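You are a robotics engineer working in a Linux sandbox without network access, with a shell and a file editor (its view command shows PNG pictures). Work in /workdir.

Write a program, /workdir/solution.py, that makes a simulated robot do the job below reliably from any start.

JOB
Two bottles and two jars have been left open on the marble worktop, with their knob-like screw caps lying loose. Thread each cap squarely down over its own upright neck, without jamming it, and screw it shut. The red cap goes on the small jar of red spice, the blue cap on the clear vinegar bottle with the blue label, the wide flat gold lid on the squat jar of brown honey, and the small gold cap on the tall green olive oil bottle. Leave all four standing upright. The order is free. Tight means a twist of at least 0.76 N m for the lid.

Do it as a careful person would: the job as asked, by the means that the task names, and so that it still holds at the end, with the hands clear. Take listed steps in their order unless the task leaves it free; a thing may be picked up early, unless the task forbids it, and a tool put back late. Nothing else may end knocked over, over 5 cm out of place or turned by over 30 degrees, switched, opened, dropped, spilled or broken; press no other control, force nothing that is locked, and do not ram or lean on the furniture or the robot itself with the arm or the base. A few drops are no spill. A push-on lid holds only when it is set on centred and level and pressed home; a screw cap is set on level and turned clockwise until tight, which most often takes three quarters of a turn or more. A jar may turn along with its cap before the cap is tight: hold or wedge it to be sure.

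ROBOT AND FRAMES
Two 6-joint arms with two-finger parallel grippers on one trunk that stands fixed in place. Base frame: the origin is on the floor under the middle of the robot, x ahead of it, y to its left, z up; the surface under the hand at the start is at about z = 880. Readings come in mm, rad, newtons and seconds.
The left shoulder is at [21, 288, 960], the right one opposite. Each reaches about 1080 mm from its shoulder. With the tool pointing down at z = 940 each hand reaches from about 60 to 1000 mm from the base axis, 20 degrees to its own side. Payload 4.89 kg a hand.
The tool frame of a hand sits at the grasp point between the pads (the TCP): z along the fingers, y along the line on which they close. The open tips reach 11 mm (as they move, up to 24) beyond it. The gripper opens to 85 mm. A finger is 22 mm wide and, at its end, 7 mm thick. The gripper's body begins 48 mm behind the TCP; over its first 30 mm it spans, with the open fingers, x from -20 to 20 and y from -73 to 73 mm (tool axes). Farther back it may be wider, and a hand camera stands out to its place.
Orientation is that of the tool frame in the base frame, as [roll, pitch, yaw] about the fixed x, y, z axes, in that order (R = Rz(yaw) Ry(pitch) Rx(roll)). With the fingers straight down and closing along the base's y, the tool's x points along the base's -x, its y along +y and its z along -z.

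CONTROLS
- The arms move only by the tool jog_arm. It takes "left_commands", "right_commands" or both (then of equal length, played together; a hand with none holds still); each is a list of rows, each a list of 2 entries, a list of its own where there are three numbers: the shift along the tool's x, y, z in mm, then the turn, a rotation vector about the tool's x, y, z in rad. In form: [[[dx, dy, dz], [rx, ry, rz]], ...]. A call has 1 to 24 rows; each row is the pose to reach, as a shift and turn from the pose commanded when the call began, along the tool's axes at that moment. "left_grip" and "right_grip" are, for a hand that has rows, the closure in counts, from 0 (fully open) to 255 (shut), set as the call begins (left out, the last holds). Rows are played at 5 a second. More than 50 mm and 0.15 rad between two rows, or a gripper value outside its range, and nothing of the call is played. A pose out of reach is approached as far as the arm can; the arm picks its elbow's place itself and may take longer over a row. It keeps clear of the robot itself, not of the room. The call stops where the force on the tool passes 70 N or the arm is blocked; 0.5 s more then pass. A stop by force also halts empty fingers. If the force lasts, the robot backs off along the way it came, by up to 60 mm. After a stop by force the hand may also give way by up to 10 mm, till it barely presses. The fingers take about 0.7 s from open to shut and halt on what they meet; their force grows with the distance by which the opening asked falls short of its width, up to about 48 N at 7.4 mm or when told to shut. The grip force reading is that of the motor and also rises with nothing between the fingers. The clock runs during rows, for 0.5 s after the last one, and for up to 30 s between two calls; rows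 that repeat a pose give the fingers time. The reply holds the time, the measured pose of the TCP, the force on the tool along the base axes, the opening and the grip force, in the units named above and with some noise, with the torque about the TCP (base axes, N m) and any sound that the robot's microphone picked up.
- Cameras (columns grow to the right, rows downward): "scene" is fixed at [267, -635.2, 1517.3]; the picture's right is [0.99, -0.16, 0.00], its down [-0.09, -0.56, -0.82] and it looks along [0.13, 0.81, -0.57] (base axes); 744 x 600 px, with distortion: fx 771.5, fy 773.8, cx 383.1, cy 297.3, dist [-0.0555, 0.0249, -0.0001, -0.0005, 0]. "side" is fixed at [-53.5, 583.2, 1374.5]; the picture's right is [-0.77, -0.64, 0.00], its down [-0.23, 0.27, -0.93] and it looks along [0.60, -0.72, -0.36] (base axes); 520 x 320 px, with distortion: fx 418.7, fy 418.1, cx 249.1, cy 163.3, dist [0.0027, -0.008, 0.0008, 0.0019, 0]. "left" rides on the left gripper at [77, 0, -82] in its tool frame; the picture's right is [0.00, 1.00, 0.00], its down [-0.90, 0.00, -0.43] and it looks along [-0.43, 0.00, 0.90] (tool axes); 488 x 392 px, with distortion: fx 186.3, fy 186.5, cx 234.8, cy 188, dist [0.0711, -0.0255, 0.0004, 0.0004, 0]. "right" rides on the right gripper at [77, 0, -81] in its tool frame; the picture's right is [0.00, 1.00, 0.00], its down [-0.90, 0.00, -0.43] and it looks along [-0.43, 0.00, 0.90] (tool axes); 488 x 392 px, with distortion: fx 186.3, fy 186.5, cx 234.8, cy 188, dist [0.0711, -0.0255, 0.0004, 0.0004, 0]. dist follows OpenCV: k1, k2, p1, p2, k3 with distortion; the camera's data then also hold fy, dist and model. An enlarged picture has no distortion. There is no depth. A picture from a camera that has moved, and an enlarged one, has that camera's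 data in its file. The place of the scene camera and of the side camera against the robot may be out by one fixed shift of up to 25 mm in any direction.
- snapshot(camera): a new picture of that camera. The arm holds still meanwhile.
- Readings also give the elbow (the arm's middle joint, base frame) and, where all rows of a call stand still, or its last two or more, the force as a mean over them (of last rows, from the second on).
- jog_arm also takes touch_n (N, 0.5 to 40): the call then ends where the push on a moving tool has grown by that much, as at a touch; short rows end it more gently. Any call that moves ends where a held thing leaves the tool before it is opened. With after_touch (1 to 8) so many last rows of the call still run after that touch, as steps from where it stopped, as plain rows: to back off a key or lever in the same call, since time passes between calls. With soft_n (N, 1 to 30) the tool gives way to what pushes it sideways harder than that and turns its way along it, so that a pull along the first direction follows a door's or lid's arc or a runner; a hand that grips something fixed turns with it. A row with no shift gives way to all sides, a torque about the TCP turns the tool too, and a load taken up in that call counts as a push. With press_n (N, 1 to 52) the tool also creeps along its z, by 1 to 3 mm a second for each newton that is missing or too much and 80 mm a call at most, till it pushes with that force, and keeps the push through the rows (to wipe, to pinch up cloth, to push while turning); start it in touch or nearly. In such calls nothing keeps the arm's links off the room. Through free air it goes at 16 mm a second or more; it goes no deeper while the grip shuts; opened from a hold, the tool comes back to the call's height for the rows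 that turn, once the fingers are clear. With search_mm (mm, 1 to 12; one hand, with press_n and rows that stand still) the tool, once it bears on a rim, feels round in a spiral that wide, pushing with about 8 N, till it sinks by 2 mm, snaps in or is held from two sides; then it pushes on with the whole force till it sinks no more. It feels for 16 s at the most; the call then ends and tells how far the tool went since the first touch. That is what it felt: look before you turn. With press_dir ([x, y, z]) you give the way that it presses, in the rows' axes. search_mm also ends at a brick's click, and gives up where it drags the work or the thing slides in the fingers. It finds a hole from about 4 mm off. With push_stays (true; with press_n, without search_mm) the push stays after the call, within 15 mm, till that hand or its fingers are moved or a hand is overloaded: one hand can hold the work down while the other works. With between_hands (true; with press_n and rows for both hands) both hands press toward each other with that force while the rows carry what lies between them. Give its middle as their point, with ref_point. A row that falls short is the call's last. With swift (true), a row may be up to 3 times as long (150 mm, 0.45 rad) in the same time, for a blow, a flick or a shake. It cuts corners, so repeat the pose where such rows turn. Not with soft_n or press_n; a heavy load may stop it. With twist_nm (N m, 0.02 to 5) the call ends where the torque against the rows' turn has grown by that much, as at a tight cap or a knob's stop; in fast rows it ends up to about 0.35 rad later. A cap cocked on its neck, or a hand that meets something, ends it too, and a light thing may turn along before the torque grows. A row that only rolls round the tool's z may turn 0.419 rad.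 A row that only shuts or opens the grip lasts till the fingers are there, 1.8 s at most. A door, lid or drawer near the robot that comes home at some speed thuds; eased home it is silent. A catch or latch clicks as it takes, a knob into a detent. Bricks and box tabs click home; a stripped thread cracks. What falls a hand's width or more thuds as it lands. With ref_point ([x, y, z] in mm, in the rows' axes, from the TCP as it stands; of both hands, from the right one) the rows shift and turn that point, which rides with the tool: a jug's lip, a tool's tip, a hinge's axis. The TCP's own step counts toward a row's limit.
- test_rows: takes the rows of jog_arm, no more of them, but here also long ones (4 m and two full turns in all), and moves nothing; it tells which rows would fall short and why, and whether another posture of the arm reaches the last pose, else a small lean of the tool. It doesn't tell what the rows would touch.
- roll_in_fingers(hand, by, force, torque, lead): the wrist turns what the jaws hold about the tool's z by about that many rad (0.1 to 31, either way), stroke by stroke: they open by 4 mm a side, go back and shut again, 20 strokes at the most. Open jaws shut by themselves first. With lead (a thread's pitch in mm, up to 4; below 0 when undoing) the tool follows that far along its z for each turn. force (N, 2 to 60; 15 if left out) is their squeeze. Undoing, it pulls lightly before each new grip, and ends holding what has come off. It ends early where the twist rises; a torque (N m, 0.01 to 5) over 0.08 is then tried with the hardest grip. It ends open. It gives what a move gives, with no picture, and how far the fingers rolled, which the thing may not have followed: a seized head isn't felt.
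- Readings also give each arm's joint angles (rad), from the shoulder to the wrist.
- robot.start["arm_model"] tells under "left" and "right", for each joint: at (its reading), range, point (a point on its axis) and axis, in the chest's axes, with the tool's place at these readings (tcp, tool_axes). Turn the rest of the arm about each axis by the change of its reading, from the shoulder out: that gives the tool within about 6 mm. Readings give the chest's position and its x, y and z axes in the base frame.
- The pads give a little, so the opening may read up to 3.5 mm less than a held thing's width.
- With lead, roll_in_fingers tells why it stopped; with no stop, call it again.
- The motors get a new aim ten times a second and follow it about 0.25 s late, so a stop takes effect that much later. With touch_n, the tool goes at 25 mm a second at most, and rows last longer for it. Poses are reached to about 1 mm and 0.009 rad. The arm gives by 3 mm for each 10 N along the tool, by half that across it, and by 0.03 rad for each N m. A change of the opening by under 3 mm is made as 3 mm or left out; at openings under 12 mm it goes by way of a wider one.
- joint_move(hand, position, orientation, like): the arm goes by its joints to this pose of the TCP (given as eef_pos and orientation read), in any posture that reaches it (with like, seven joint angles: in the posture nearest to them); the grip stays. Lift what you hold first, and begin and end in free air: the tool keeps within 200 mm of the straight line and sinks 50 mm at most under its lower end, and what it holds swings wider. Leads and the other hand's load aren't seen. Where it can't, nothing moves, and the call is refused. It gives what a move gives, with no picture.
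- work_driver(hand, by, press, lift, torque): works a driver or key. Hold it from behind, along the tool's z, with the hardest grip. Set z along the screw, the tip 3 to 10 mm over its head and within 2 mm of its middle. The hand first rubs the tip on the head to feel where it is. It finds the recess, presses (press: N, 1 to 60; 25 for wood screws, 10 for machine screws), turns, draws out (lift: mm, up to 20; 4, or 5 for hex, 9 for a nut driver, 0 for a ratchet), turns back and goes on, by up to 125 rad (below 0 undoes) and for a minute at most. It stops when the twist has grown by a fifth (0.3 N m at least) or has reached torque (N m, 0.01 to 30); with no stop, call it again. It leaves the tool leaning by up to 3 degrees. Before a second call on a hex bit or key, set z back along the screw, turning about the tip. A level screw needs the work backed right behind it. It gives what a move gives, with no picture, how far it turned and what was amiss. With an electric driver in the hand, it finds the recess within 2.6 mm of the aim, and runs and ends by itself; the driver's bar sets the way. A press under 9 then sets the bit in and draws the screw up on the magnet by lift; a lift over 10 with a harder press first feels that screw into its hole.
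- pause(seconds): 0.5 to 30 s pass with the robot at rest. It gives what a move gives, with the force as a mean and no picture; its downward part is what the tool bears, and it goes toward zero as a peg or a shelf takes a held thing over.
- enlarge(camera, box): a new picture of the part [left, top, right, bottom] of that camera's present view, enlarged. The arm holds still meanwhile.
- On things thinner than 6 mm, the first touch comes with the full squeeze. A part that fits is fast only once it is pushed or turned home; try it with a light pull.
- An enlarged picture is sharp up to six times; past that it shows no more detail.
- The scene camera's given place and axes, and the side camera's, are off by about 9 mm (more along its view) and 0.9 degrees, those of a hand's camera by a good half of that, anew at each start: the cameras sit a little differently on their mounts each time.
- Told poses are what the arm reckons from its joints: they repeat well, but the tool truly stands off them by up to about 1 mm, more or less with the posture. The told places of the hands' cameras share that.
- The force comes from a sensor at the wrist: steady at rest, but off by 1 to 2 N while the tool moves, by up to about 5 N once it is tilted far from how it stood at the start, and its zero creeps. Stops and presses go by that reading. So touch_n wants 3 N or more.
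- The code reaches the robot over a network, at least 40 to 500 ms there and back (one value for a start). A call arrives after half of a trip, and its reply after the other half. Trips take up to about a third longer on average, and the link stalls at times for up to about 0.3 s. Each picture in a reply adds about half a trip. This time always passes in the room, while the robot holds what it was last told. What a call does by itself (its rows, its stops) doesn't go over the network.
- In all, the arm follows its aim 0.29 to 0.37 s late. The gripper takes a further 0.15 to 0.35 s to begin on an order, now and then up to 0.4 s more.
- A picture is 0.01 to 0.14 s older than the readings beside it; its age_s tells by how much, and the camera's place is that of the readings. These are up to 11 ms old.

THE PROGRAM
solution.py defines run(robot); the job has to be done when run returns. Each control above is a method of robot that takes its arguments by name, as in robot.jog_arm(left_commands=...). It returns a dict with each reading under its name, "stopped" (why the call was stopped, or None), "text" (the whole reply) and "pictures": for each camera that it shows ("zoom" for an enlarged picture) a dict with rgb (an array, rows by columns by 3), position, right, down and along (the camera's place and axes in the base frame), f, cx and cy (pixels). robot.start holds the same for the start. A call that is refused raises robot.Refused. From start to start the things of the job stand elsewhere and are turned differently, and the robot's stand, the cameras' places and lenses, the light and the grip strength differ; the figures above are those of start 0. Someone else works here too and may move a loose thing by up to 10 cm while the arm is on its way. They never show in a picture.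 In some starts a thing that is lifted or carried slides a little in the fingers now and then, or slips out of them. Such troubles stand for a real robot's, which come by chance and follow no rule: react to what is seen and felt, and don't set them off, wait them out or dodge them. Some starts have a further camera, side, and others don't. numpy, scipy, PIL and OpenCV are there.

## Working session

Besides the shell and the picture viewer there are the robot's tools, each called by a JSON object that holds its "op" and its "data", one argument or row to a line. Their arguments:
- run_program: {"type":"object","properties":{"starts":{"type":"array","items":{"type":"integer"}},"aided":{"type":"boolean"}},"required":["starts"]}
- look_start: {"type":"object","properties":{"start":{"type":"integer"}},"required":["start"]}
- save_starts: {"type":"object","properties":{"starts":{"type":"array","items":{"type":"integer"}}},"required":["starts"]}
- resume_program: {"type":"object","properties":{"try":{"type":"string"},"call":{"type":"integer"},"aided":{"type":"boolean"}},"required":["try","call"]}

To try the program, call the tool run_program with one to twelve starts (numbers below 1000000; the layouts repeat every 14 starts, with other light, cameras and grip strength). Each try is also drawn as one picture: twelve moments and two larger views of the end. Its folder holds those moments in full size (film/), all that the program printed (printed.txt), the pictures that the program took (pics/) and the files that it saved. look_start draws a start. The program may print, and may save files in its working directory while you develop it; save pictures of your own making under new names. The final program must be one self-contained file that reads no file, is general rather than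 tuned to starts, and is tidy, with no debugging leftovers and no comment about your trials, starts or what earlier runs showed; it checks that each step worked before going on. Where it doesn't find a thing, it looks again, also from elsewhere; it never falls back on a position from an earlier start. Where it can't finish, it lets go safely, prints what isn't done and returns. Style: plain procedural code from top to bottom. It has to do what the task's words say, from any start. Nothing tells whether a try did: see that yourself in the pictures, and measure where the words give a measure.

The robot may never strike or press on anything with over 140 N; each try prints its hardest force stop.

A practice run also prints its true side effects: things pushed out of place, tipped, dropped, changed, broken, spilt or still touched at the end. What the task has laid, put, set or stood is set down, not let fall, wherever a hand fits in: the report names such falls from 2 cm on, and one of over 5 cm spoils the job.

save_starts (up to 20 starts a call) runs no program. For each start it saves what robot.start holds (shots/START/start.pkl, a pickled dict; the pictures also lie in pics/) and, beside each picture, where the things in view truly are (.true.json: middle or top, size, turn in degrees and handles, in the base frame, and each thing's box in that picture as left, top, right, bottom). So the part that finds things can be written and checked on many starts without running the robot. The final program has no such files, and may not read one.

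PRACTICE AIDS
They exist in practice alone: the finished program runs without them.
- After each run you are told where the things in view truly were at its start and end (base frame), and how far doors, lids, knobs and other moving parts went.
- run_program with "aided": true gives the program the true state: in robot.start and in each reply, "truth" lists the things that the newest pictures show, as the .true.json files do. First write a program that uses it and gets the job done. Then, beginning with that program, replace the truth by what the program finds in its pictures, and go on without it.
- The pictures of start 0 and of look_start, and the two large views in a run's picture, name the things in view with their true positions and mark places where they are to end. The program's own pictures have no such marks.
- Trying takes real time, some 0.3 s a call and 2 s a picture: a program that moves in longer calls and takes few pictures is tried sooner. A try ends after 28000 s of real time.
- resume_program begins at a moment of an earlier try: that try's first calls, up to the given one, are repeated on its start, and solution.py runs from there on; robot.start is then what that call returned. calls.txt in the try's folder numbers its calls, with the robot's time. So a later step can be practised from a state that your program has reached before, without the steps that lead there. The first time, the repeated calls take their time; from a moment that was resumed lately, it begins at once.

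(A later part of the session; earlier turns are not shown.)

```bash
        return (0.3 + 0.7 * hue * ramp(s, 0.08, 0.25)) * ramp(v, 0.5, 0.3)
    return hue * (ramp(s, 0.25, 0.45) if colour == 'gold' else ramp(s, 0.12, 0.35)) * ramp(v, 0.2, 0.35)


def ring_kernel(inner, outer, cell):
    """Offsets from the middle as complex numbers, and which of them lie between two radii."""
    steps = np.arange(-int(outer / cell), int(outer / cell) + 1) * cell
    offsets = steps[:, None] + 1j * steps[None, :]
    return offsets, (np.abs(offsets) >= inner) & (np.abs(offsets) <= outer)


def edge_field(view, mount, xs, ys, z):
    """Edges on the level z as complex numbers: twice the angle of their normal, and a strength up to 1."""
    flat = cv2.GaussianBlur(seen_from_above(view, mount, np.log(view['rgb'] + 25.0), xs, ys, z), (5, 5), 1.1)
    along_x, along_y = np.nan_to_num(np.gradient(flat, axis=(0, 1)))
    field = ((along_x + 1j * along_y) ** 2).sum(2)
    return field / (np.abs(field) + 0.02 ** 2), np.isfinite(flat[..., 0])


def ring_search(state, views, xy, z, rings, reach, cell):
    """The place within reach of xy round which edges on the level z run in rings, and how well (up to 1)."""
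    offsets, inside = ring_kernel(*rings, cell)
    rim = len(offsets) // 2
    span = np.arange(-rim - int(reach / cell), rim + int(reach / cell) + 1) * cell
    fields, seen = zip(*(edge_field(view, state['mount'][view['hand']], xy[0] + span, xy[1] + span, z)
                         for view in views))
    field = np.sum(fields, 0)
    support = np.maximum(fftconvolve(np.sum(seen, 0), inside, 'valid'), inside.sum() * min(len(views), 2))
    score = fftconvolve(field, inside * np.exp(-2j * np.angle(offsets)), 'valid').real / support
    u, v = np.unravel_index(score.argmax(), score.shape)
    centre = complex(span[u + rim], span[v + rim])

    strong = np.abs(field) > 0.4
    points = (span[:, None] + 1j * span[None, :])[strong]
    normals = np.exp(0.5j * np.angle(field[strong]))
    across = np.column_stack([-normals.imag, normals.real])
    for tolerance in (3, 2, 1.5, 1, 1, 1):
        arms = points - centre
        miss = (arms * normals.conj()).imag
        weight = (np.abs(arms) > rings[0]) * (np.abs(arms) < rings[1]) * np.abs(field[strong]) ** 2
        weight = weight / (1 + (miss / tolerance) ** 2) ** 2
        centre += complex(*np.linalg.solve(across.T @ (across * weight[:, None]) + np.eye(2),
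                                           across.T @ (weight * miss)))
    return xy + [centre.real, centre.imag], score[u, v]


def looks_of(state, name):
    """What shows of a thing from above: its top's height, its ring radii, its colour and coloured patches."""
    thing = THINGS[name]
    if name in VESSELS and name not in state['capped']:
        return thing['height'] - 4, thing['rings'], thing['colour'], thing['patches']
    cap = CAPS[thing.get('cap', name)]
    top = thing['height'] + (3 if name in VESSELS else -3)
    return top, cap['rings'], cap['colour'], [(top, 0.45 * cap['width'], 0.7)]


def colour_score(state, views, name, xs, ys):
    """For a grid of places, how well all views agree that the thing's colour is there, and how many see it."""
    _, rings, colour, patches = looks_of(state, name)
    cell = xs[1] - xs[0]
    total, count = np.zeros((2, len(xs), len(ys)))
    for view in views:
        mask = cv2.GaussianBlur(colour_map(view, colour), (0, 0), view['f'] / 300)
        for height, radius, share in patches:
            flat = seen_from_above(view, state['mount'][view['hand']], mask, xs, ys, state['table'] + height)
            disc = ring_kernel(0, radius, cell)[1]
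            seen = cv2.filter2D(np.isfinite(flat).astype(np.float32), -1, disc / disc.sum()) > 0.9
            found = np.minimum(cv2.filter2D(np.nan_to_num(flat), -1, disc / disc.sum()) / share, 1)
            if name in CAPS:
                border = ring_kernel(rings[1] + 2, rings[1] + 10, cell)[1]
                found *= ramp(cv2.filter2D(np.nan_to_num(flat), -1, border / border.sum()), 0.6, 0.1)
            total += seen * np.log(np.maximum(found, 0) + 0.1) / len(patches)
            count += seen / len(patches)
    return np.exp((total + np.log(0.1)) / (count + 1)), count


def find(state, views, name, found):
    """Where a thing stands, by its colour and its round top, apart from those found already; or None."""
    xs, ys = np.arange(200, 720, 4.0), np.arange(-620, 560, 4.0)
    score = colour_score(state, views, name, xs, ys)[0]
    for other, xy in found.items():
        apart = (THINGS[name]['width'] + THINGS[other]['width']) / 2 - 8
        score[np.hypot(xs[:, None] - xy[0], ys - xy[1]) < apart] = 0
    top, rings = looks_of(state, name)[:2]
    candidates = []
    for _ in range(4):
        u, v = np.unravel_index(score.argmax(), score.shape)
        xy, roundness = ring_search(state, views, np.array([xs[u], ys[v]]), state['table'] + top, rings,
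                                    12 if name in CAPS else 24, 0.8)
        candidates.append(((score[u, v] - 0.1) * roundness, score[u, v], roundness, xy))
        score[np.hypot(xs[:, None] - xs[u], ys - ys[v]) < 30] = 0
    print('DBG find', name, [(round(a, 2), round(b, 2), round(c, 2), d.round(1).tolist()) for a, b, c, d in candidates])
    _, colourful, roundness, xy = max(candidates, key=lambda candidate: candidate[0])
    return xy if colourful > 0.3 and roundness > 0.12 else None


def squareness(state, view, xy):
    """The direction that the faces of the square bottle point in, from the edges of its shoulder."""
    offsets, inside = ring_kernel(26, 40, 0.5)
    span = offsets[:, 0].real
    field = edge_field(view, state['mount'][view['hand']], xy[0] + span, xy[1] + span, state['table'] + 200)[0]
    return np.angle(np.sum(field[inside] ** 2)) / 4


EOF
cat > e_plan.py <<'EOF'
# ---------------------------------------------------------------- planning

def rolled(hand, place, count=30):
    """Joint angles and tool axes for all rolls of a hand that points down, in clockwise order."""
    q = np.vstack([inverse(hand, place, DOWN), inverse(hand, place, turn('z', 1.0) @ DOWN)])
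    q = np.tile(q[np.argmax(np.isfinite(q[:, 0]))], (count, 1))
    q[:, 5] = -SIDE[hand] * np.linspace(-2.9, 2.9, count)
    return q, forward(hand, q)[1]


def column(place, top):
    """Places from this one straight up to a height."""
    return place + np.arange(0, max(top - place[2], 1), 25)[:, None] * UP


def plan_look(state, hand, name):
    """The lowest pose, near the present roll, with the camera straight over a thing and room round the hand."""
    top = state['table'] + looks_of(state, name)[0]
    camera = CAMERA_PLACE + CAMERA_AXES @ state['mount'][hand][:3]
    now = state['aim'][hand][1]
    rolls = [turn('z', a + np.arctan2(-now[1, 0], -now[0, 0])) @ DOWN for a in np.radians(np.arange(0, 360, 15))]
    options = []
    for distance, axes in itertools.product(range(165, 440, 30), rolls):
        place = np.append(state['place'][name], top + distance) - axes @ camera
        q = inverse(hand, place, axes)[0]
        if np.isfinite(q).all():
            options.append((distance + 25 * abs(q[5] - joints_of(state, hand)[5]), place, axes))
    for _, place, axes in sorted(options, key=lambda option: option[0]):
        if room_for(state, hand, inverse(hand, column(place, state['table'] + 340), axes)).min() > 25:
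            return place, axes
    raise RuntimeError(f'there is no room to look at the {name}')


def plan_pick(state, hand, name):
    """The roll at which the open fingers have most room round a cap, and that room."""
    width = CAPS[name]['width']
    place = np.append(state['place'][name], state['table'] + tip_reach(width + 16))
    q, axes = rolled(hand, place, 60)
    posts = posts_around(state, [name])
    room = np.array([gap_to_posts(arm_balls(hand, inverse(hand, column(place, state['table'] + 340), a), width + 16),
                                  posts).min() for a in axes])
    best = np.argmax(np.minimum(room, 30) - np.nan_to_num(np.abs(q[:, 5] - joints_of(state, hand)[5])))
    return axes[best], room[best]


def longest_run(good):
    """The slice of the longest run of true values."""
    edges = np.flatnonzero(np.diff(np.concatenate([[0], good, [0]]))).reshape(-1, 2)
    return slice(*max(edges, key=lambda run: run[1] - run[0], default=(0, 0)))


def work_spots(state, name, capper):
    """Places at or near a vessel's own where the capping hand can turn: (merit, place, its balls, their room)."""
    vessel, home = VESSELS[name], state['place'][name]
    width = CAPS[vessel['cap']]['width']
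    posts = posts_around(state, [name, vessel['cap']])
    radius = vessel['outline'][0][0]
    spots = []
    for length, angle in [(0, 0)] + list(itertools.product((25, 45, 65), np.radians(np.arange(90, 271, 22.5)))):
        spot = home + length * np.array([np.cos(angle), np.sin(angle)])
        way = np.insert(np.linspace(home, spot, 8), 2, state['table'], axis=1)[:, None]
        slide = gap_to_posts((way, radius), posts)
        if length and (slide.min() < min(10, slide[0] - 1) or spot[0] < state['front']):
            continue
        place = np.append(spot, state['table'] + vessel['height'] - 12 + tip_reach(width))
        balls = arm_balls(capper, rolled(capper, place)[0], width + 10)
        room = gap_to_posts(balls, posts)
        run = longest_run(room > 12)
        if run.stop - run.start >= 8:
            spots.append((min(run.stop - run.start, 20) - 0.15 * length - 4 * (length > 0), spot, balls, room))
    return sorted(spots, key=lambda spot: -spot[0])


def holding_axes(heading, tilt, camera_up):
    z = np.array([np.cos(heading) * np.cos(tilt), np.sin(heading) * np.cos(tilt), -np.sin(tilt)])
    y = camera_up * np.array([np.sin(heading), -np.cos(heading), 0])
    return np.column_stack([np.cross(y, z), y, z])


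def holding_places(state, name, xy, axes, height):
    """The holding hand's TCP round a vessel, drawn back from it, and high over that."""
    closed = np.append(xy, state['table'] + height) - (tip_reach(VESSELS[name]['width']) - 15) * axes[:, 2]
    ahead = axes[:, 2] * [1, 1, 0] / np.hypot(*axes[:2, 2])
    back = closed - (VESSELS[name]['width'] / 2 + 45) * ahead
    lowest = min(height - 60, height + 100 * axes[2, 0])
    return closed, back, back + (215 - lowest) * UP


def plan_hold(state, name, capper):
    """The best way to hold a vessel from the side while the capper turns over it; None if there is none."""
    vessel, home, holder = VESSELS[name], state['place'][name], OTHER[capper]
    posts, own = posts_around(state, [name, vessel['cap']]), posts_of(state, [name])
    headings = np.radians(np.arange(-80, 81, 10))
    if name == 'oil bottle':
        headings = [a for a in state['faces'] + np.arange(-2, 3) * np.pi / 2 if abs(a) < 1.75]
    gap = min(85, vessel['width'] + 24)
    plans = []
    for merit, spot, capper_balls, capper_room in work_spots(state, name, capper)[:3]:
        holds = []
        for heading, tilt, camera_up, height, flip in itertools.product(
                headings, np.radians([8, 13, 20, 30]), (1, -1), vessel['grips'], (-1, 1)):
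            axes = holding_axes(heading, tilt, camera_up)
            closed, back, high = holding_places(state, name, home, axes, height)
            slid = closed + np.append(spot - home, 0)
            way = np.vstack([np.linspace(slid, closed, 3), np.linspace(closed, back, 5), np.linspace(back, high, 8)])
            q = inverse(holder, way, axes, flip)
            if np.isnan(q).any() or np.abs(np.diff(q, axis=0)).max() > 0.5:
                continue
            centres, radii = balls = arm_balls(holder, q, gap)
            room = min(gap_to_posts(balls, posts).min(), gap_to_level(balls, 230, state['table']).min() + 3,
                       gap_to_level(balls, home[0] + 70, state['table'] + 70).min() + 10,
                       gap_to_level((centres[-1], radii), 230, state['table'] + 175) + 10,
                       gap_to_posts((centres[3:, FINGER_BALLS:], radii[FINGER_BALLS:]), own).min() + 10)
            if room > 7:
                holds.append((min(room, 25) - 3 * abs(heading) - 5 * tilt + 4 * abs(np.sin(q[0, 4])), axes, height, q))
        for ease, axes, height, q in sorted(holds, key=lambda hold: -hold[0])[:60]:
            between = gap_to_arm(capper_balls, arm_balls(holder, q[0], vessel['width']))
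            run = longest_run((capper_room > 12) & (between > 12))
            if run.stop - run.start >= 8:
                score = merit + ease + 0.5 * min(run.stop - run.start, 26) + 0.6 * min(between[run].min(), 30)
                plans.append(dict(score=score, name=name, capper=capper, holder=holder, home=home, spot=spot, gap=gap,
                                  axes=axes, height=height, high=q[-1], rolls=run, ease=ease, between=between[run].min()))
    return max(plans, key=lambda plan: plan['score'], default=None)


EOF
cat > ../t6.py <<'EOF'
import pickle,json,glob,time,sys
for f in ('a_head','b_geom','c_move','d_see','e_plan'): exec(open(f'src/{f}.py').read())
np.set_printoptions(suppress=True,linewidth=200,precision=2)
def layout(n):
    th={}
    for f in glob.glob(f'../shots/{n}/pics/*.true.json'):
        for t in json.load(open(f))['things']: th[t['name']]=t
    place={k:np.array(th[v]['centre'][:2]) for k,v in {'spice jar':'spice jar','honey jar':'honey jar','vinegar bottle':'bottle of white vinegar','oil bottle':'olive oil bottle'}.items()}
    caps={'red cap':(370,40),'blue cap':(370,-100),'gold lid':(380,150),'small gold cap':(380,270)}
    which={32:'blue cap',39:'red cap',60:'gold lid',33:'small gold cap'}[int(th['lid']['size'][0])]
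    sh=np.array(th['lid']['centre'][:2])-caps[which]
    place.update({k:v+sh for k,v in caps.items()})
    st=dict(place=place,table=880.,capped=set(),faces=(np.radians(th['olive oil bottle']['yaw'])+np.pi/4)%(np.pi/2)-np.pi/4,front=min(p[0] for p in place.values()),now={},aim={},mount={h:np.zeros(7) for h in HANDS})
    for h in HANDS: put(st,h,REST[1])
    return st
def put(st,h,q,gap=85):
    p,R=forward(h,q)[:2]; st['aim'][h]=(p[0],R[0])
    st['now'].update({h+'_joint angles':np.insert(q,2,0),h+'_finger_gap':gap,h+'_eef_pos':p[0],h+'_orientation':Rotation.from_matrix(R[0]).as_euler('xyz')})
if __name__=='__main__':
  print(CAMERA_AXES, [forward('left',REST[f])[:2] for f in (1,-1)])
  for n in [0,1,3,4,5,6,7,8,9,10,11,12,13]:
    st=layout(n)
    for name,v in VESSELS.items():
        out=[]
        for capper in HANDS:
            t=time.time(); P=plan_hold(st,name,capper); room=plan_pick(st,capper,v['cap'])[1]
            if P is None: out.append(f'{capper[0]}: none'); continue
            z=P['axes'][:,2]
            try: r=len(swing_route(st,P['holder'],P['high']))
            except RuntimeError: r='X'
            out.append(f"{capper[0]}: {P['score']:.0f} pick{room:.0f} sh{np.linalg.norm(P['spot']-P['home']):.0f} az{np.degrees(np.arctan2(z[1],z[0])):.0f} t{np.degrees(np.arcsin(-z[2])):.0f} u{P['axes'][2,0]:.0f} h{P['height']} q5={P['high'][4]:.1f} n{P['rolls'].stop-P['rolls'].start} e{P['ease']:.0f} b{P['between']:.0f} r{r} {time.time()-t:.0f}s")
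        print(n,name[:3],' | '.join(out))
        st['capped'].add(name); del st['place'][v['cap']]
EOF
cd .. && python3 t6.py
```

```text
[[ 0.   -0.9  -0.43]
 [ 1.    0.    0.  ]
 [ 0.   -0.43  0.9 ]] [(array([[ 346.42,  409.54, 1337.47]]), array([[[-1., -0., -0.],
        [ 0.,  1., -0.],
        [ 0., -0., -1.]]])), (array([[ 360.62,  280.94, 1381.46]]), array([[[ 0.08, -0.07,  0.99],
        [ 0.02, -1.  , -0.07],
        [ 1.  ,  0.03, -0.07]]]))]
0 vin l: 79 pick35 sh0 az0 t8 u1 h75 q5=-2.0 n30 e28 b59 r2 2s | r: 77 pick44 sh0 az-20 t8 u1 h75 q5=-2.3 n30 e26 b59 r2 2s
0 spi l: none | r: none
0 oil l: 68 pick48 sh0 az70 t13 u1 h160 q5=-0.8 n30 e17 b30 r2 0s | r: 73 pick44 sh0 az-20 t8 u1 h125 q5=-1.2 n30 e22 b62 r2 0s
0 hon l: none | r: none
1 vin l: none | r: 77 pick31 sh0 az-20 t8 u1 h75 q5=-2.4 n30 e26 b59 r2 2s
1 spi l: none | r: 45 pick36 sh25 az-20 t13 u1 h48 q5=-2.3 n9 e19 b15 r2 2s
1 oil l: 70 pick51 sh0 az68 t8 u1 h160 q5=-0.9 n30 e19 b41 r2 1s | r: 73 pick46 sh0 az-22 t8 u1 h160 q5=-1.0 n30 e22 b41 r2 1s
1 hon l: 45 pick68 sh0 az10 t13 u1 h42 q5=-2.2 n8 e13 b13 r2 2s | r: 46 pick45 sh0 az-30 t8 u1 h52 q5=-1.7 n9 e14 b12 r2 2s
3 vin l: none | r: 77 pick77 sh0 az-40 t8 u1 h75 q5=-2.0 n30 e26 b59 r2 2s
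3 spi l: 53 pick50 sh0 az20 t13 u1 h48 q5=-1.7 n9 e20 b14 r2 2s | r: 45 pick43 sh0 az-10 t8 u1 h48 q5=-2.4 n12 e11 b13 r2 2s
3 oil l: 73 pick49 sh0 az15 t8 u1 h125 q5=-2.4 n30 e22 b62 r2 0s | r: 65 pick52 sh25 az15 t8 u1 h125 q5=-2.5 n30 e21 b62 r3 1s
3 hon l: none | r: 45 pick31 sh0 az-20 t13 u1 h42 q5=-1.9 n8 e13 b14 r2 2s
4 vin l: 79 pick16 sh0 az0 t8 u1 h75 q5=-2.0 n30 e28 b59 r2 2s | r: 77 pick16 sh0 az-20 t8 u1 h125 q5=-2.4 n30 e26 b32 r2 2s
4 spi l: 54 pick30 sh0 az10 t13 u1 h48 q5=-2.1 n9 e20 b15 r2 2s | r: 53 pick29 sh0 az-20 t13 u1 h48 q5=-2.3 n9 e19 b15 r2 2s
4 oil l: 72 pick28 sh0 az-3 t8 u1 h90 q5=-2.8 n30 e21 b48 rX 3s | r: 74 pick28 sh0 az-3 t8 u-1 h160 q5=1.9 n30 e23 b73 r4 1s
4 hon l: 38 pick45 sh25 az20 t8 u1 h52 q5=-2.0 n8 e14 b12 r2 2s | r: 46 pick31 sh0 az-10 t8 u1 h52 q5=-2.3 n8 e14 b12 r2 2s
5 vin l: 71 pick43 sh25 az-10 t8 u1 h75 q5=-2.1 n30 e27 b59 r2 2s | r: 77 pick61 sh0 az-30 t8 u1 h75 q5=-2.2 n30 e26 b59 r2 2s
5 spi l: none | r: none
5 oil l: 71 pick51 sh0 az4 t8 u1 h160 q5=-2.7 n30 e21 b28 rX 3s | r: 74 pick50 sh0 az4 t8 u-1 h160 q5=2.1 n30 e23 b73 r4 1s
5 hon l: none | r: 46 pick21 sh0 az-10 t8 u1 h52 q5=-2.2 n8 e15 b12 r2 2s
6 vin l: none | r: 77 pick46 sh0 az-40 t8 u1 h125 q5=-2.1 n30 e26 b32 rX 4s
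6 spi l: none | r: 44 pick44 sh25 az-20 t13 u1 h48 q5=-2.3 n9 e19 b14 r2 2s
6 oil l: 72 pick25 sh0 az9 t8 u-1 h160 q5=2.6 n30 e21 b73 r2 1s | r: 72 pick24 sh0 az9 t8 u-1 h160 q5=2.6 n30 e21 b73 r2 1s
6 hon l: none | r: none
7 vin l: 72 pick29 sh25 az0 t8 u1 h75 q5=-1.6 n30 e28 b59 r2 2s | r: 77 pick28 sh0 az-20 t8 u1 h75 q5=-2.4 n30 e26 b59 r2 2s
7 spi l: none | r: none
7 oil l: 71 pick43 sh0 az57 t8 u1 h160 q5=-1.4 n30 e20 b41 r2 0s | r: none
7 hon l: 44 pick49 sh0 az20 t13 u1 h42 q5=-2.2 n8 e12 b13 r2 1s | r: 45 pick32 sh0 az-30 t8 u1 h52 q5=-1.0 n9 e14 b12 r2 2s
8 vin l: none | r: 77 pick32 sh0 az-40 t8 u1 h75 q5=-2.0 n30 e26 b59 r2 2s
8 spi l: 54 pick31 sh0 az0 t13 u1 h48 q5=-2.2 n9 e21 b14 r2 1s | r: 52 pick33 sh0 az-40 t13 u1 h48 q5=-1.9 n9 e19 b15 r2 2s
8 oil l: 71 pick55 sh0 az53 t8 u1 h160 q5=-1.2 n30 e20 b41 r2 0s | r: 72 pick49 sh0 az-37 t8 u1 h90 q5=-0.8 n30 e21 b90 r2 0s
8 hon l: 38 pick57 sh25 az30 t8 u1 h52 q5=-1.5 n10 e14 b12 r2 2s | r: 45 pick49 sh0 az-40 t8 u1 h52 q5=-1.5 n9 e13 b12 r2 2s
9 vin l: 68 pick73 sh45 az-10 t8 u1 h75 q5=-1.8 n30 e27 b59 r2 2s | r: 77 pick80 sh0 az-30 t8 u1 h75 q5=-2.2 n30 e26 b59 r2 2s
9 spi l: none | r: none
9 oil l: 72 pick18 sh0 az18 t8 u1 h90 q5=-2.4 n30 e21 b90 r2 0s | r: 61 pick18 sh45 az18 t8 u-1 h160 q5=2.5 n30 e21 b73 r2 1s
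9 hon l: 35 pick32 sh25 az20 t13 u1 h42 q5=-2.2 n8 e12 b14 r2 1s | r: 35 pick42 sh25 az0 t13 u1 h42 q5=-2.2 n8 e11 b14 r2 1s
10 vin l: 79 pick20 sh0 az0 t8 u1 h75 q5=-2.4 n30 e28 b59 r2 2s | r: 77 pick20 sh0 az-10 t8 u1 h75 q5=-2.7 n30 e26 b45 rX 4s
10 spi l: none | r: none
10 oil l: 72 pick37 sh0 az5 t8 u1 h125 q5=-2.7 n30 e21 b45 rX 3s | r: 73 pick30 sh0 az5 t8 u1 h125 q5=-2.4 n30 e22 b62 r3 1s
10 hon l: 35 pick44 sh25 az20 t13 u1 h42 q5=-2.2 n8 e12 b14 r2 2s | r: none
11 vin l: 59 pick17 sh65 az50 t20 u1 h75 q5=1.2 n30 e22 b32 r2 1s | r: 76 pick9 sh0 az-50 t8 u1 h75 q5=-1.9 n30 e25 b59 rX 4s
11 spi l: none | r: 53 pick7 sh0 az-30 t13 u1 h48 q5=-2.3 n9 e19 b16 r2 2s
11 oil l: 70 pick11 sh0 az71 t8 u1 h160 q5=-0.9 n30 e19 b41 r2 0s | r: 69 pick12 sh0 az-19 t20 u1 h125 q5=-1.0 n30 e18 b36 r2 0s
11 hon l: 34 pick20 sh45 az20 t13 u1 h42 q5=-2.2 n8 e12 b14 r2 2s | r: 46 pick33 sh0 az-20 t8 u1 h52 q5=-1.9 n8 e14 b12 r2 2s
12 vin l: 70 pick51 sh0 az70 t20 u-1 h125 q5=0.4 n30 e19 b38 r2 2s | r: 61 pick53 sh0 az30 t20 u-1 h125 q5=2.8 n30 e10 b38 r2 2s
12 spi l: none | r: none
12 oil l: 68 pick28 sh0 az78 t13 u-1 h160 q5=-0.8 n30 e17 b64 r2 0s | r: none
12 hon l: 32 pick41 sh65 az30 t8 u1 h52 q5=-1.9 n9 e14 b12 r2 1s | r: 44 pick52 sh0 az-10 t13 u1 h42 q5=-2.0 n8 e11 b14 r2 2s
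13 vin l: 79 pick10 sh0 az0 t8 u1 h100 q5=-1.6 n30 e28 b43 r2 2s | r: 77 pick10 sh0 az-30 t8 u1 h75 q5=-2.2 n30 e26 b59 r2 2s
13 spi l: 57 pick16 sh0 az10 t13 u-1 h48 q5=-2.6 n12 e24 b13 r2 2s | r: 51 pick16 sh0 az-30 t13 u1 h48 q5=-2.3 n9 e19 b12 r2 2s
13 oil l: 72 pick51 sh0 az9 t8 u1 h90 q5=-2.6 n30 e21 b78 rX 3s | r: 72 pick14 sh0 az9 t8 u1 h90 q5=-2.7 n30 e21 b66 rX 3s
13 hon l: none | r: 42 pick28 sh0 az-30 t13 u1 h42 q5=-1.8 n8 e11 b12 r2 1s
```

```bash
cd /workdir/dev; ls -la . src; cat src/a_head.py src/b_geom.py
```

```text
.:
total 108
drwxr-xr-x 3 agent agent 4096 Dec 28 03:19 .
drwxr-xr-x 7 agent agent 4096 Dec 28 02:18 ..
-rw-r--r-- 1 agent agent 1442 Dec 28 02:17 base.py
-rw-r--r-- 1 agent agent  471 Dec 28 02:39 brief.py
-rwxr-xr-x 1 agent agent   55 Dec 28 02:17 build.sh
-rw-r--r-- 1 agent agent  879 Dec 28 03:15 det.py
-rw-r--r-- 1 agent agent 1204 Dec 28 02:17 e1.py
-rw-r--r-- 1 agent agent  969 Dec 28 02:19 e2.py
-rw-r--r-- 1 agent agent 1487 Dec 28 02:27 e3.py
-rw-r--r-- 1 agent agent 1102 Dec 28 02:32 e4.py
-rw-r--r-- 1 agent agent  510 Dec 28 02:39 e5.py
-rw-r--r-- 1 agent agent 3417 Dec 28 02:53 e6.py
-rw-r--r-- 1 agent agent  575 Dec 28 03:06 e7.py
-rw-r--r-- 1 agent agent 3542 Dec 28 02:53 kin.py
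-rw-r--r-- 1 agent agent 2621 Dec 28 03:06 mot0.py
-rw-r--r-- 1 agent agent 1595 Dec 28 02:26 plan0.py
-rw-r--r-- 1 agent agent  437 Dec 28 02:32 sheet.py
drwxr-xr-x 2 agent agent 4096 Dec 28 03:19 src
-rw-r--r-- 1 agent agent 1101 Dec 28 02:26 t1.py
-rw-r--r-- 1 agent agent 1855 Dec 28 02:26 t2.py
-rw-r--r-- 1 agent agent 1088 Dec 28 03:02 t3.py
-rw-r--r-- 1 agent agent 3440 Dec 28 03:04 t4.py
-rw-r--r-- 1 agent agent  691 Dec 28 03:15 t5.py
-rw-r--r-- 1 agent agent 2299 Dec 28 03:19 t6.py
-rw-r--r-- 1 agent agent 1010 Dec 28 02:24 v2.py
-rw-r--r-- 1 agent agent 5226 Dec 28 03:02 vis.py

src:
total 52
drwxr-xr-x 2 agent agent  4096 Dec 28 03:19 .
drwxr-xr-x 3 agent agent  4096 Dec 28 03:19 ..
-rw-r--r-- 1 agent agent  2620 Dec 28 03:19 a_head.py
-rw-r--r-- 1 agent agent  6087 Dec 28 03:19 b_geom.py
-rw-r--r-- 1 agent agent  8966 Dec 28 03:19 c_move.py
-rw-r--r-- 1 agent agent 11638 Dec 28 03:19 d_see.py
-rw-r--r-- 1 agent agent  7084 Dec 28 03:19 e_plan.py
"""Screw four loose caps onto their bottles and jars.

One hand holds the vessel from the side while the other sets the cap on from above and turns it tight.
Lengths are in mm and angles in rad, in the base frame; heights in the tables are above the worktop.
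"""
import itertools

import cv2
import numpy as np
from scipy.optimize import least_squares
from scipy.signal import fftconvolve
from scipy.spatial.distance import cdist
from scipy.spatial.transform import Rotation

# outline: (radius, height) of stacked cylinders; rings: radii of the round edges seen from above;
# patches: (height, radius, share) of discs in which at least that share shows the thing's colour.
VESSELS = {
    'vinegar bottle': dict(cap='blue cap', width=66, height=233, outline=[(33, 160), (26, 185), (17, 233)],
                           grips=(75, 100, 125), rings=(9, 17), colour='blue', patches=[(213, 20, 0.1)]),
    'spice jar': dict(cap='red cap', width=43, height=100, outline=[(22, 82), (19, 100)],
                      grips=(48, 58), rings=(11, 19), colour='red', patches=[(50, 16, 0.6), (80, 16, 0.6)]),
    'oil bottle': dict(cap='small gold cap', width=62, height=288, outline=[(40, 210), (28, 228), (16, 288)],
                       grips=(90, 125, 160), rings=(9, 17), colour='green',
                       patches=[(120, 28, 0.3), (200, 28, 0.3)]),
    'honey jar': dict(cap='gold lid', width=70, height=96, outline=[(35, 78), (29, 96)],
                      grips=(42, 52), rings=(19, 30), colour='brown', patches=[(50, 24, 0.6), (80, 24, 0.6)]),
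}
CAPS = {
    'blue cap': dict(width=32, height=18, rings=(12, 19), colour='blue'),
    'red cap': dict(width=39, height=18, rings=(15, 22), colour='red'),
    'gold lid': dict(width=60, height=14, rings=(22, 33), colour='gold'),
    'small gold cap': dict(width=33, height=20, rings=(12, 19), colour='gold'),
}
THINGS = {**VESSELS, **CAPS}
TIGHT = 0.76
WORKTOP = 880.0

HANDS = ('left', 'right')
OTHER = {'left': 'right', 'right': 'left'}
SIDE = {'left': 1, 'right': -1}
UP = np.array([0.0, 0.0, 1.0])
DOWN = np.diag([-1.0, 1.0, -1.0])
STILL = [[0, 0, 0], [0, 0, 0]]

# The left arm; the right one is its mirror image.
ARM_FOOT = np.array([60.0, 420.0, 960.0])
JOINT_LOW = np.array([-2.9, -1.6, 0.25, -1.1, -2.85, -2.98])
JOINT_HIGH = np.array([2.9, 1.9, 2.8, 4.7, 2.85, 2.98])
REST = {1: np.array([-0.45, -0.4, 1.35, 0.95, np.pi / 2, -0.45]),
        -1: np.array([-0.3, -0.75, 1.7, -0.7, -1.2, 0.0])}
MAST = (-70, 0, 40, 2000)
FINGER_BALLS = 46
CAMERA_PLACE = np.array([77.0, 0.0, -81.0])
CAMERA_AXES = Rotation.from_euler('zy', [np.pi / 2, -0.4445]).as_matrix()


# ---------------------------------------------------------------- the robot's shape

def turn(axis, angle):
    return Rotation.from_euler(axis, angle).as_matrix()


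def forward(hand, q):
    """For rows of joint angles: the tool's places and axes, and balls that cover the arm."""
    q1, q2, q3, q4, q5, q6 = np.atleast_2d(q).T[:, :, None]
    out = np.hstack([np.cos(q1), -np.sin(q1), 0 * q1])
    side = np.cross(UP, out)
    shoulder = ARM_FOOT - 138 * side
    upper_end = shoulder + 425 * (np.sin(q2) * out + np.cos(q2) * UP)
    elbow = upper_end + 131 * side
    wrist1 = elbow + 392 * (np.sin(q2 + q3) * out + np.cos(q2 + q3) * UP)
    wrist2 = wrist1 - 127 * side
    pitch = q2 + q3 - q4
    link = np.cos(pitch) * out - np.sin(pitch) * UP
    wrist3 = wrist2 + 100 * link
    z = -np.cos(q5) * side - np.sin(q5) * np.cross(link, side)
    x = -np.cos(q6) * link + np.sin(q6) * np.cross(z, link)
    rods = [((shoulder + upper_end) / 2, upper_end, 56, 4), (upper_end - 15 * side, elbow + 10 * side, 64, 3),
            (elbow, wrist1, 46, 9), (wrist1 + 20 * side, wrist2, 46, 4), (wrist2 - 20 * link, wrist3, 46, 4),
            (wrist3 - 20 * z, wrist3 + 115 * z, 42, 6)]
    centres = np.concatenate([np.linspace(a, b, n, axis=1) for a, b, _, n in rods], 1)
    radii = np.concatenate([np.full(n, r) for _, _, r, n in rods])
    mirror = np.array([1, SIDE[hand], 1])
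    axes = np.stack([x * mirror, np.cross(z * mirror, x * mirror), z * mirror], -1)
    return (wrist3 + 242 * z) * mirror, axes, centres * mirror, radii


def inverse(hand, places, axes, flip=1):
    """Joint angles for tool poses, with the wrist bent one way or the other; nan where out of reach."""
    mirror = np.array([1, SIDE[hand], 1])
    places = np.atleast_2d(places) * mirror
    axes = np.broadcast_to(axes, (len(places), 3, 3))
    x, z = axes[:, :, 0] * mirror, axes[:, :, 2] * mirror
    wrist3 = places - 242 * z - ARM_FOOT
    with np.errstate(invalid='ignore'):
        q1 = -np.arctan2(wrist3[:, 1], wrist3[:, 0]) - np.arcsin(134 / np.hypot(wrist3[:, 0], wrist3[:, 1]))
        out = np.stack([np.cos(q1), -np.sin(q1), 0 * q1], -1)
        q5 = flip * np.arccos(-np.vecdot(z, np.cross(UP, out)))
        pitch = np.arctan2(-flip * np.vecdot(z, out), -flip * z[:, 2])
        link = np.cos(pitch)[:, None] * out - np.sin(pitch)[:, None] * UP
        wrist2 = wrist3 - 100 * link
        reach, rise = np.vecdot(wrist2, out), wrist2[:, 2]
        q3 = np.arccos((reach ** 2 + rise ** 2 - 425 ** 2 - 392 ** 2) / (2 * 425 * 392))
    q2 = np.arctan2(reach, rise) - np.arctan2(392 * np.sin(q3), 425 + 392 * np.cos(q3))
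    q4 = (q2 + q3 - pitch + 1.3) % (2 * np.pi) - 1.3
    q6 = np.arctan2(np.vecdot(x, np.cross(z, link)), -np.vecdot(x, link))
    q = np.stack([q1, q2, q3, q4, q5, q6], -1)
    q[~np.all((q > JOINT_LOW) & (q < JOINT_HIGH), -1) | (np.abs(q5) < 0.3)] = np.nan
    return q


def tip_reach(gap):
    """How far the finger tips reach beyond the TCP at this opening."""
    return np.sqrt(57 ** 2 - (gap / 2 - 6) ** 2) - 32.6


def hand_balls(gap):
    """Balls (x, y, z, radius) in the tool frame that cover the fingers, then the body and the camera."""
    half, tip = gap / 2, tip_reach(gap)
    fingers, body = [], [(79, 0, -96, 22), (55, 0, -112, 10)]
    for s in (-1, 1):
        fingers += [(x, s * (half + 3.5), tip - 3.5, 4) for x in (-8, 0, 8)]
        fingers += [(x, s * (half + 6.5), tip - d, 7) for x in (-5, 5) for d in (12, 23, 34)]
        for x in (-10, 10):
            fingers += [(x, s * y, z, 11) for y, z in np.linspace([half + 21, tip - 50], [58, -60 - 0.28 * gap], 4)]
            fingers += [(x, s * y, z, 11) for y, z in np.linspace([half + 8, tip - 47], [16, -64], 3)]
        body += [(0, s * 12, -67, 21), (0, s * 26, -83, 20), (-43, s * 6, -91, 13), (-43, s * 6, -107, 13)]
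    body += [(26 * np.cos(a), 26 * np.sin(a), -110, 14) for a in np.arange(8) * np.pi / 4]
    return np.array(fingers + body)


def arm_balls(hand, q, gap):
    """Centres (poses x balls x 3) and radii of the balls that cover a hand and then its arm."""
    places, axes, centres, radii = forward(hand, q)
    balls = hand_balls(gap)
    hand_centres = places[:, None] + balls[:, :3] @ axes.transpose(0, 2, 1)
    return np.concatenate([hand_centres, centres], 1), np.concatenate([balls[:, 3], radii])


def posts_of(state, names):
    """Upright cylinders (x, y, radius, top) that cover these things."""
    posts = []
    for name in names:
        thing = THINGS[name]
        outline = thing.get('outline', [(thing['width'] / 2, thing['height'])])
        if name in state['capped']:
            outline = outline + [(CAPS[thing['cap']]['width'] / 2, thing['height'] + 8)]
        posts += [(*state['place'][name], radius, state['table'] + top) for radius, top in outline]
    return posts


def posts_around(state, but=()):
    return posts_of(state, [name for name in state['place'] if name not in but]) + [MAST]


def gap_to_posts(balls, posts):
    """For each pose, the least distance between the balls and the posts; -inf for one out of reach."""
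    centres, radii = balls
    gaps = np.full(centres.shape[:-1], np.inf)
    for x, y, radius, top in posts:
        beside = np.hypot(centres[..., 0] - x, centres[..., 1] - y) - radius
        above = centres[..., 2] - top
        outside = np.hypot(np.maximum(beside, 0), np.maximum(above, 0))
        gaps = np.minimum(gaps, outside + np.minimum(np.maximum(beside, above), 0) - radii)
    return np.nan_to_num(gaps.min(-1), nan=-np.inf)


def gap_to_level(balls, near_x, z):
    """For each pose, how far the balls keep out of the space beyond near_x and under z."""
    centres, radii = balls
    return (np.maximum(near_x - centres[..., 0], centres[..., 2] - z) - radii).min(-1)


def gap_to_arm(balls, other):
    """For each pose, the least distance between the balls and those of the other arm in one pose."""
    centres, radii = balls
    gaps = (cdist(centres.reshape(-1, 3), other[0][0]) - other[1]).min(-1).reshape(centres.shape[:-1]) - radii
    return np.nan_to_num(gaps.min(-1), nan=-np.inf)
```

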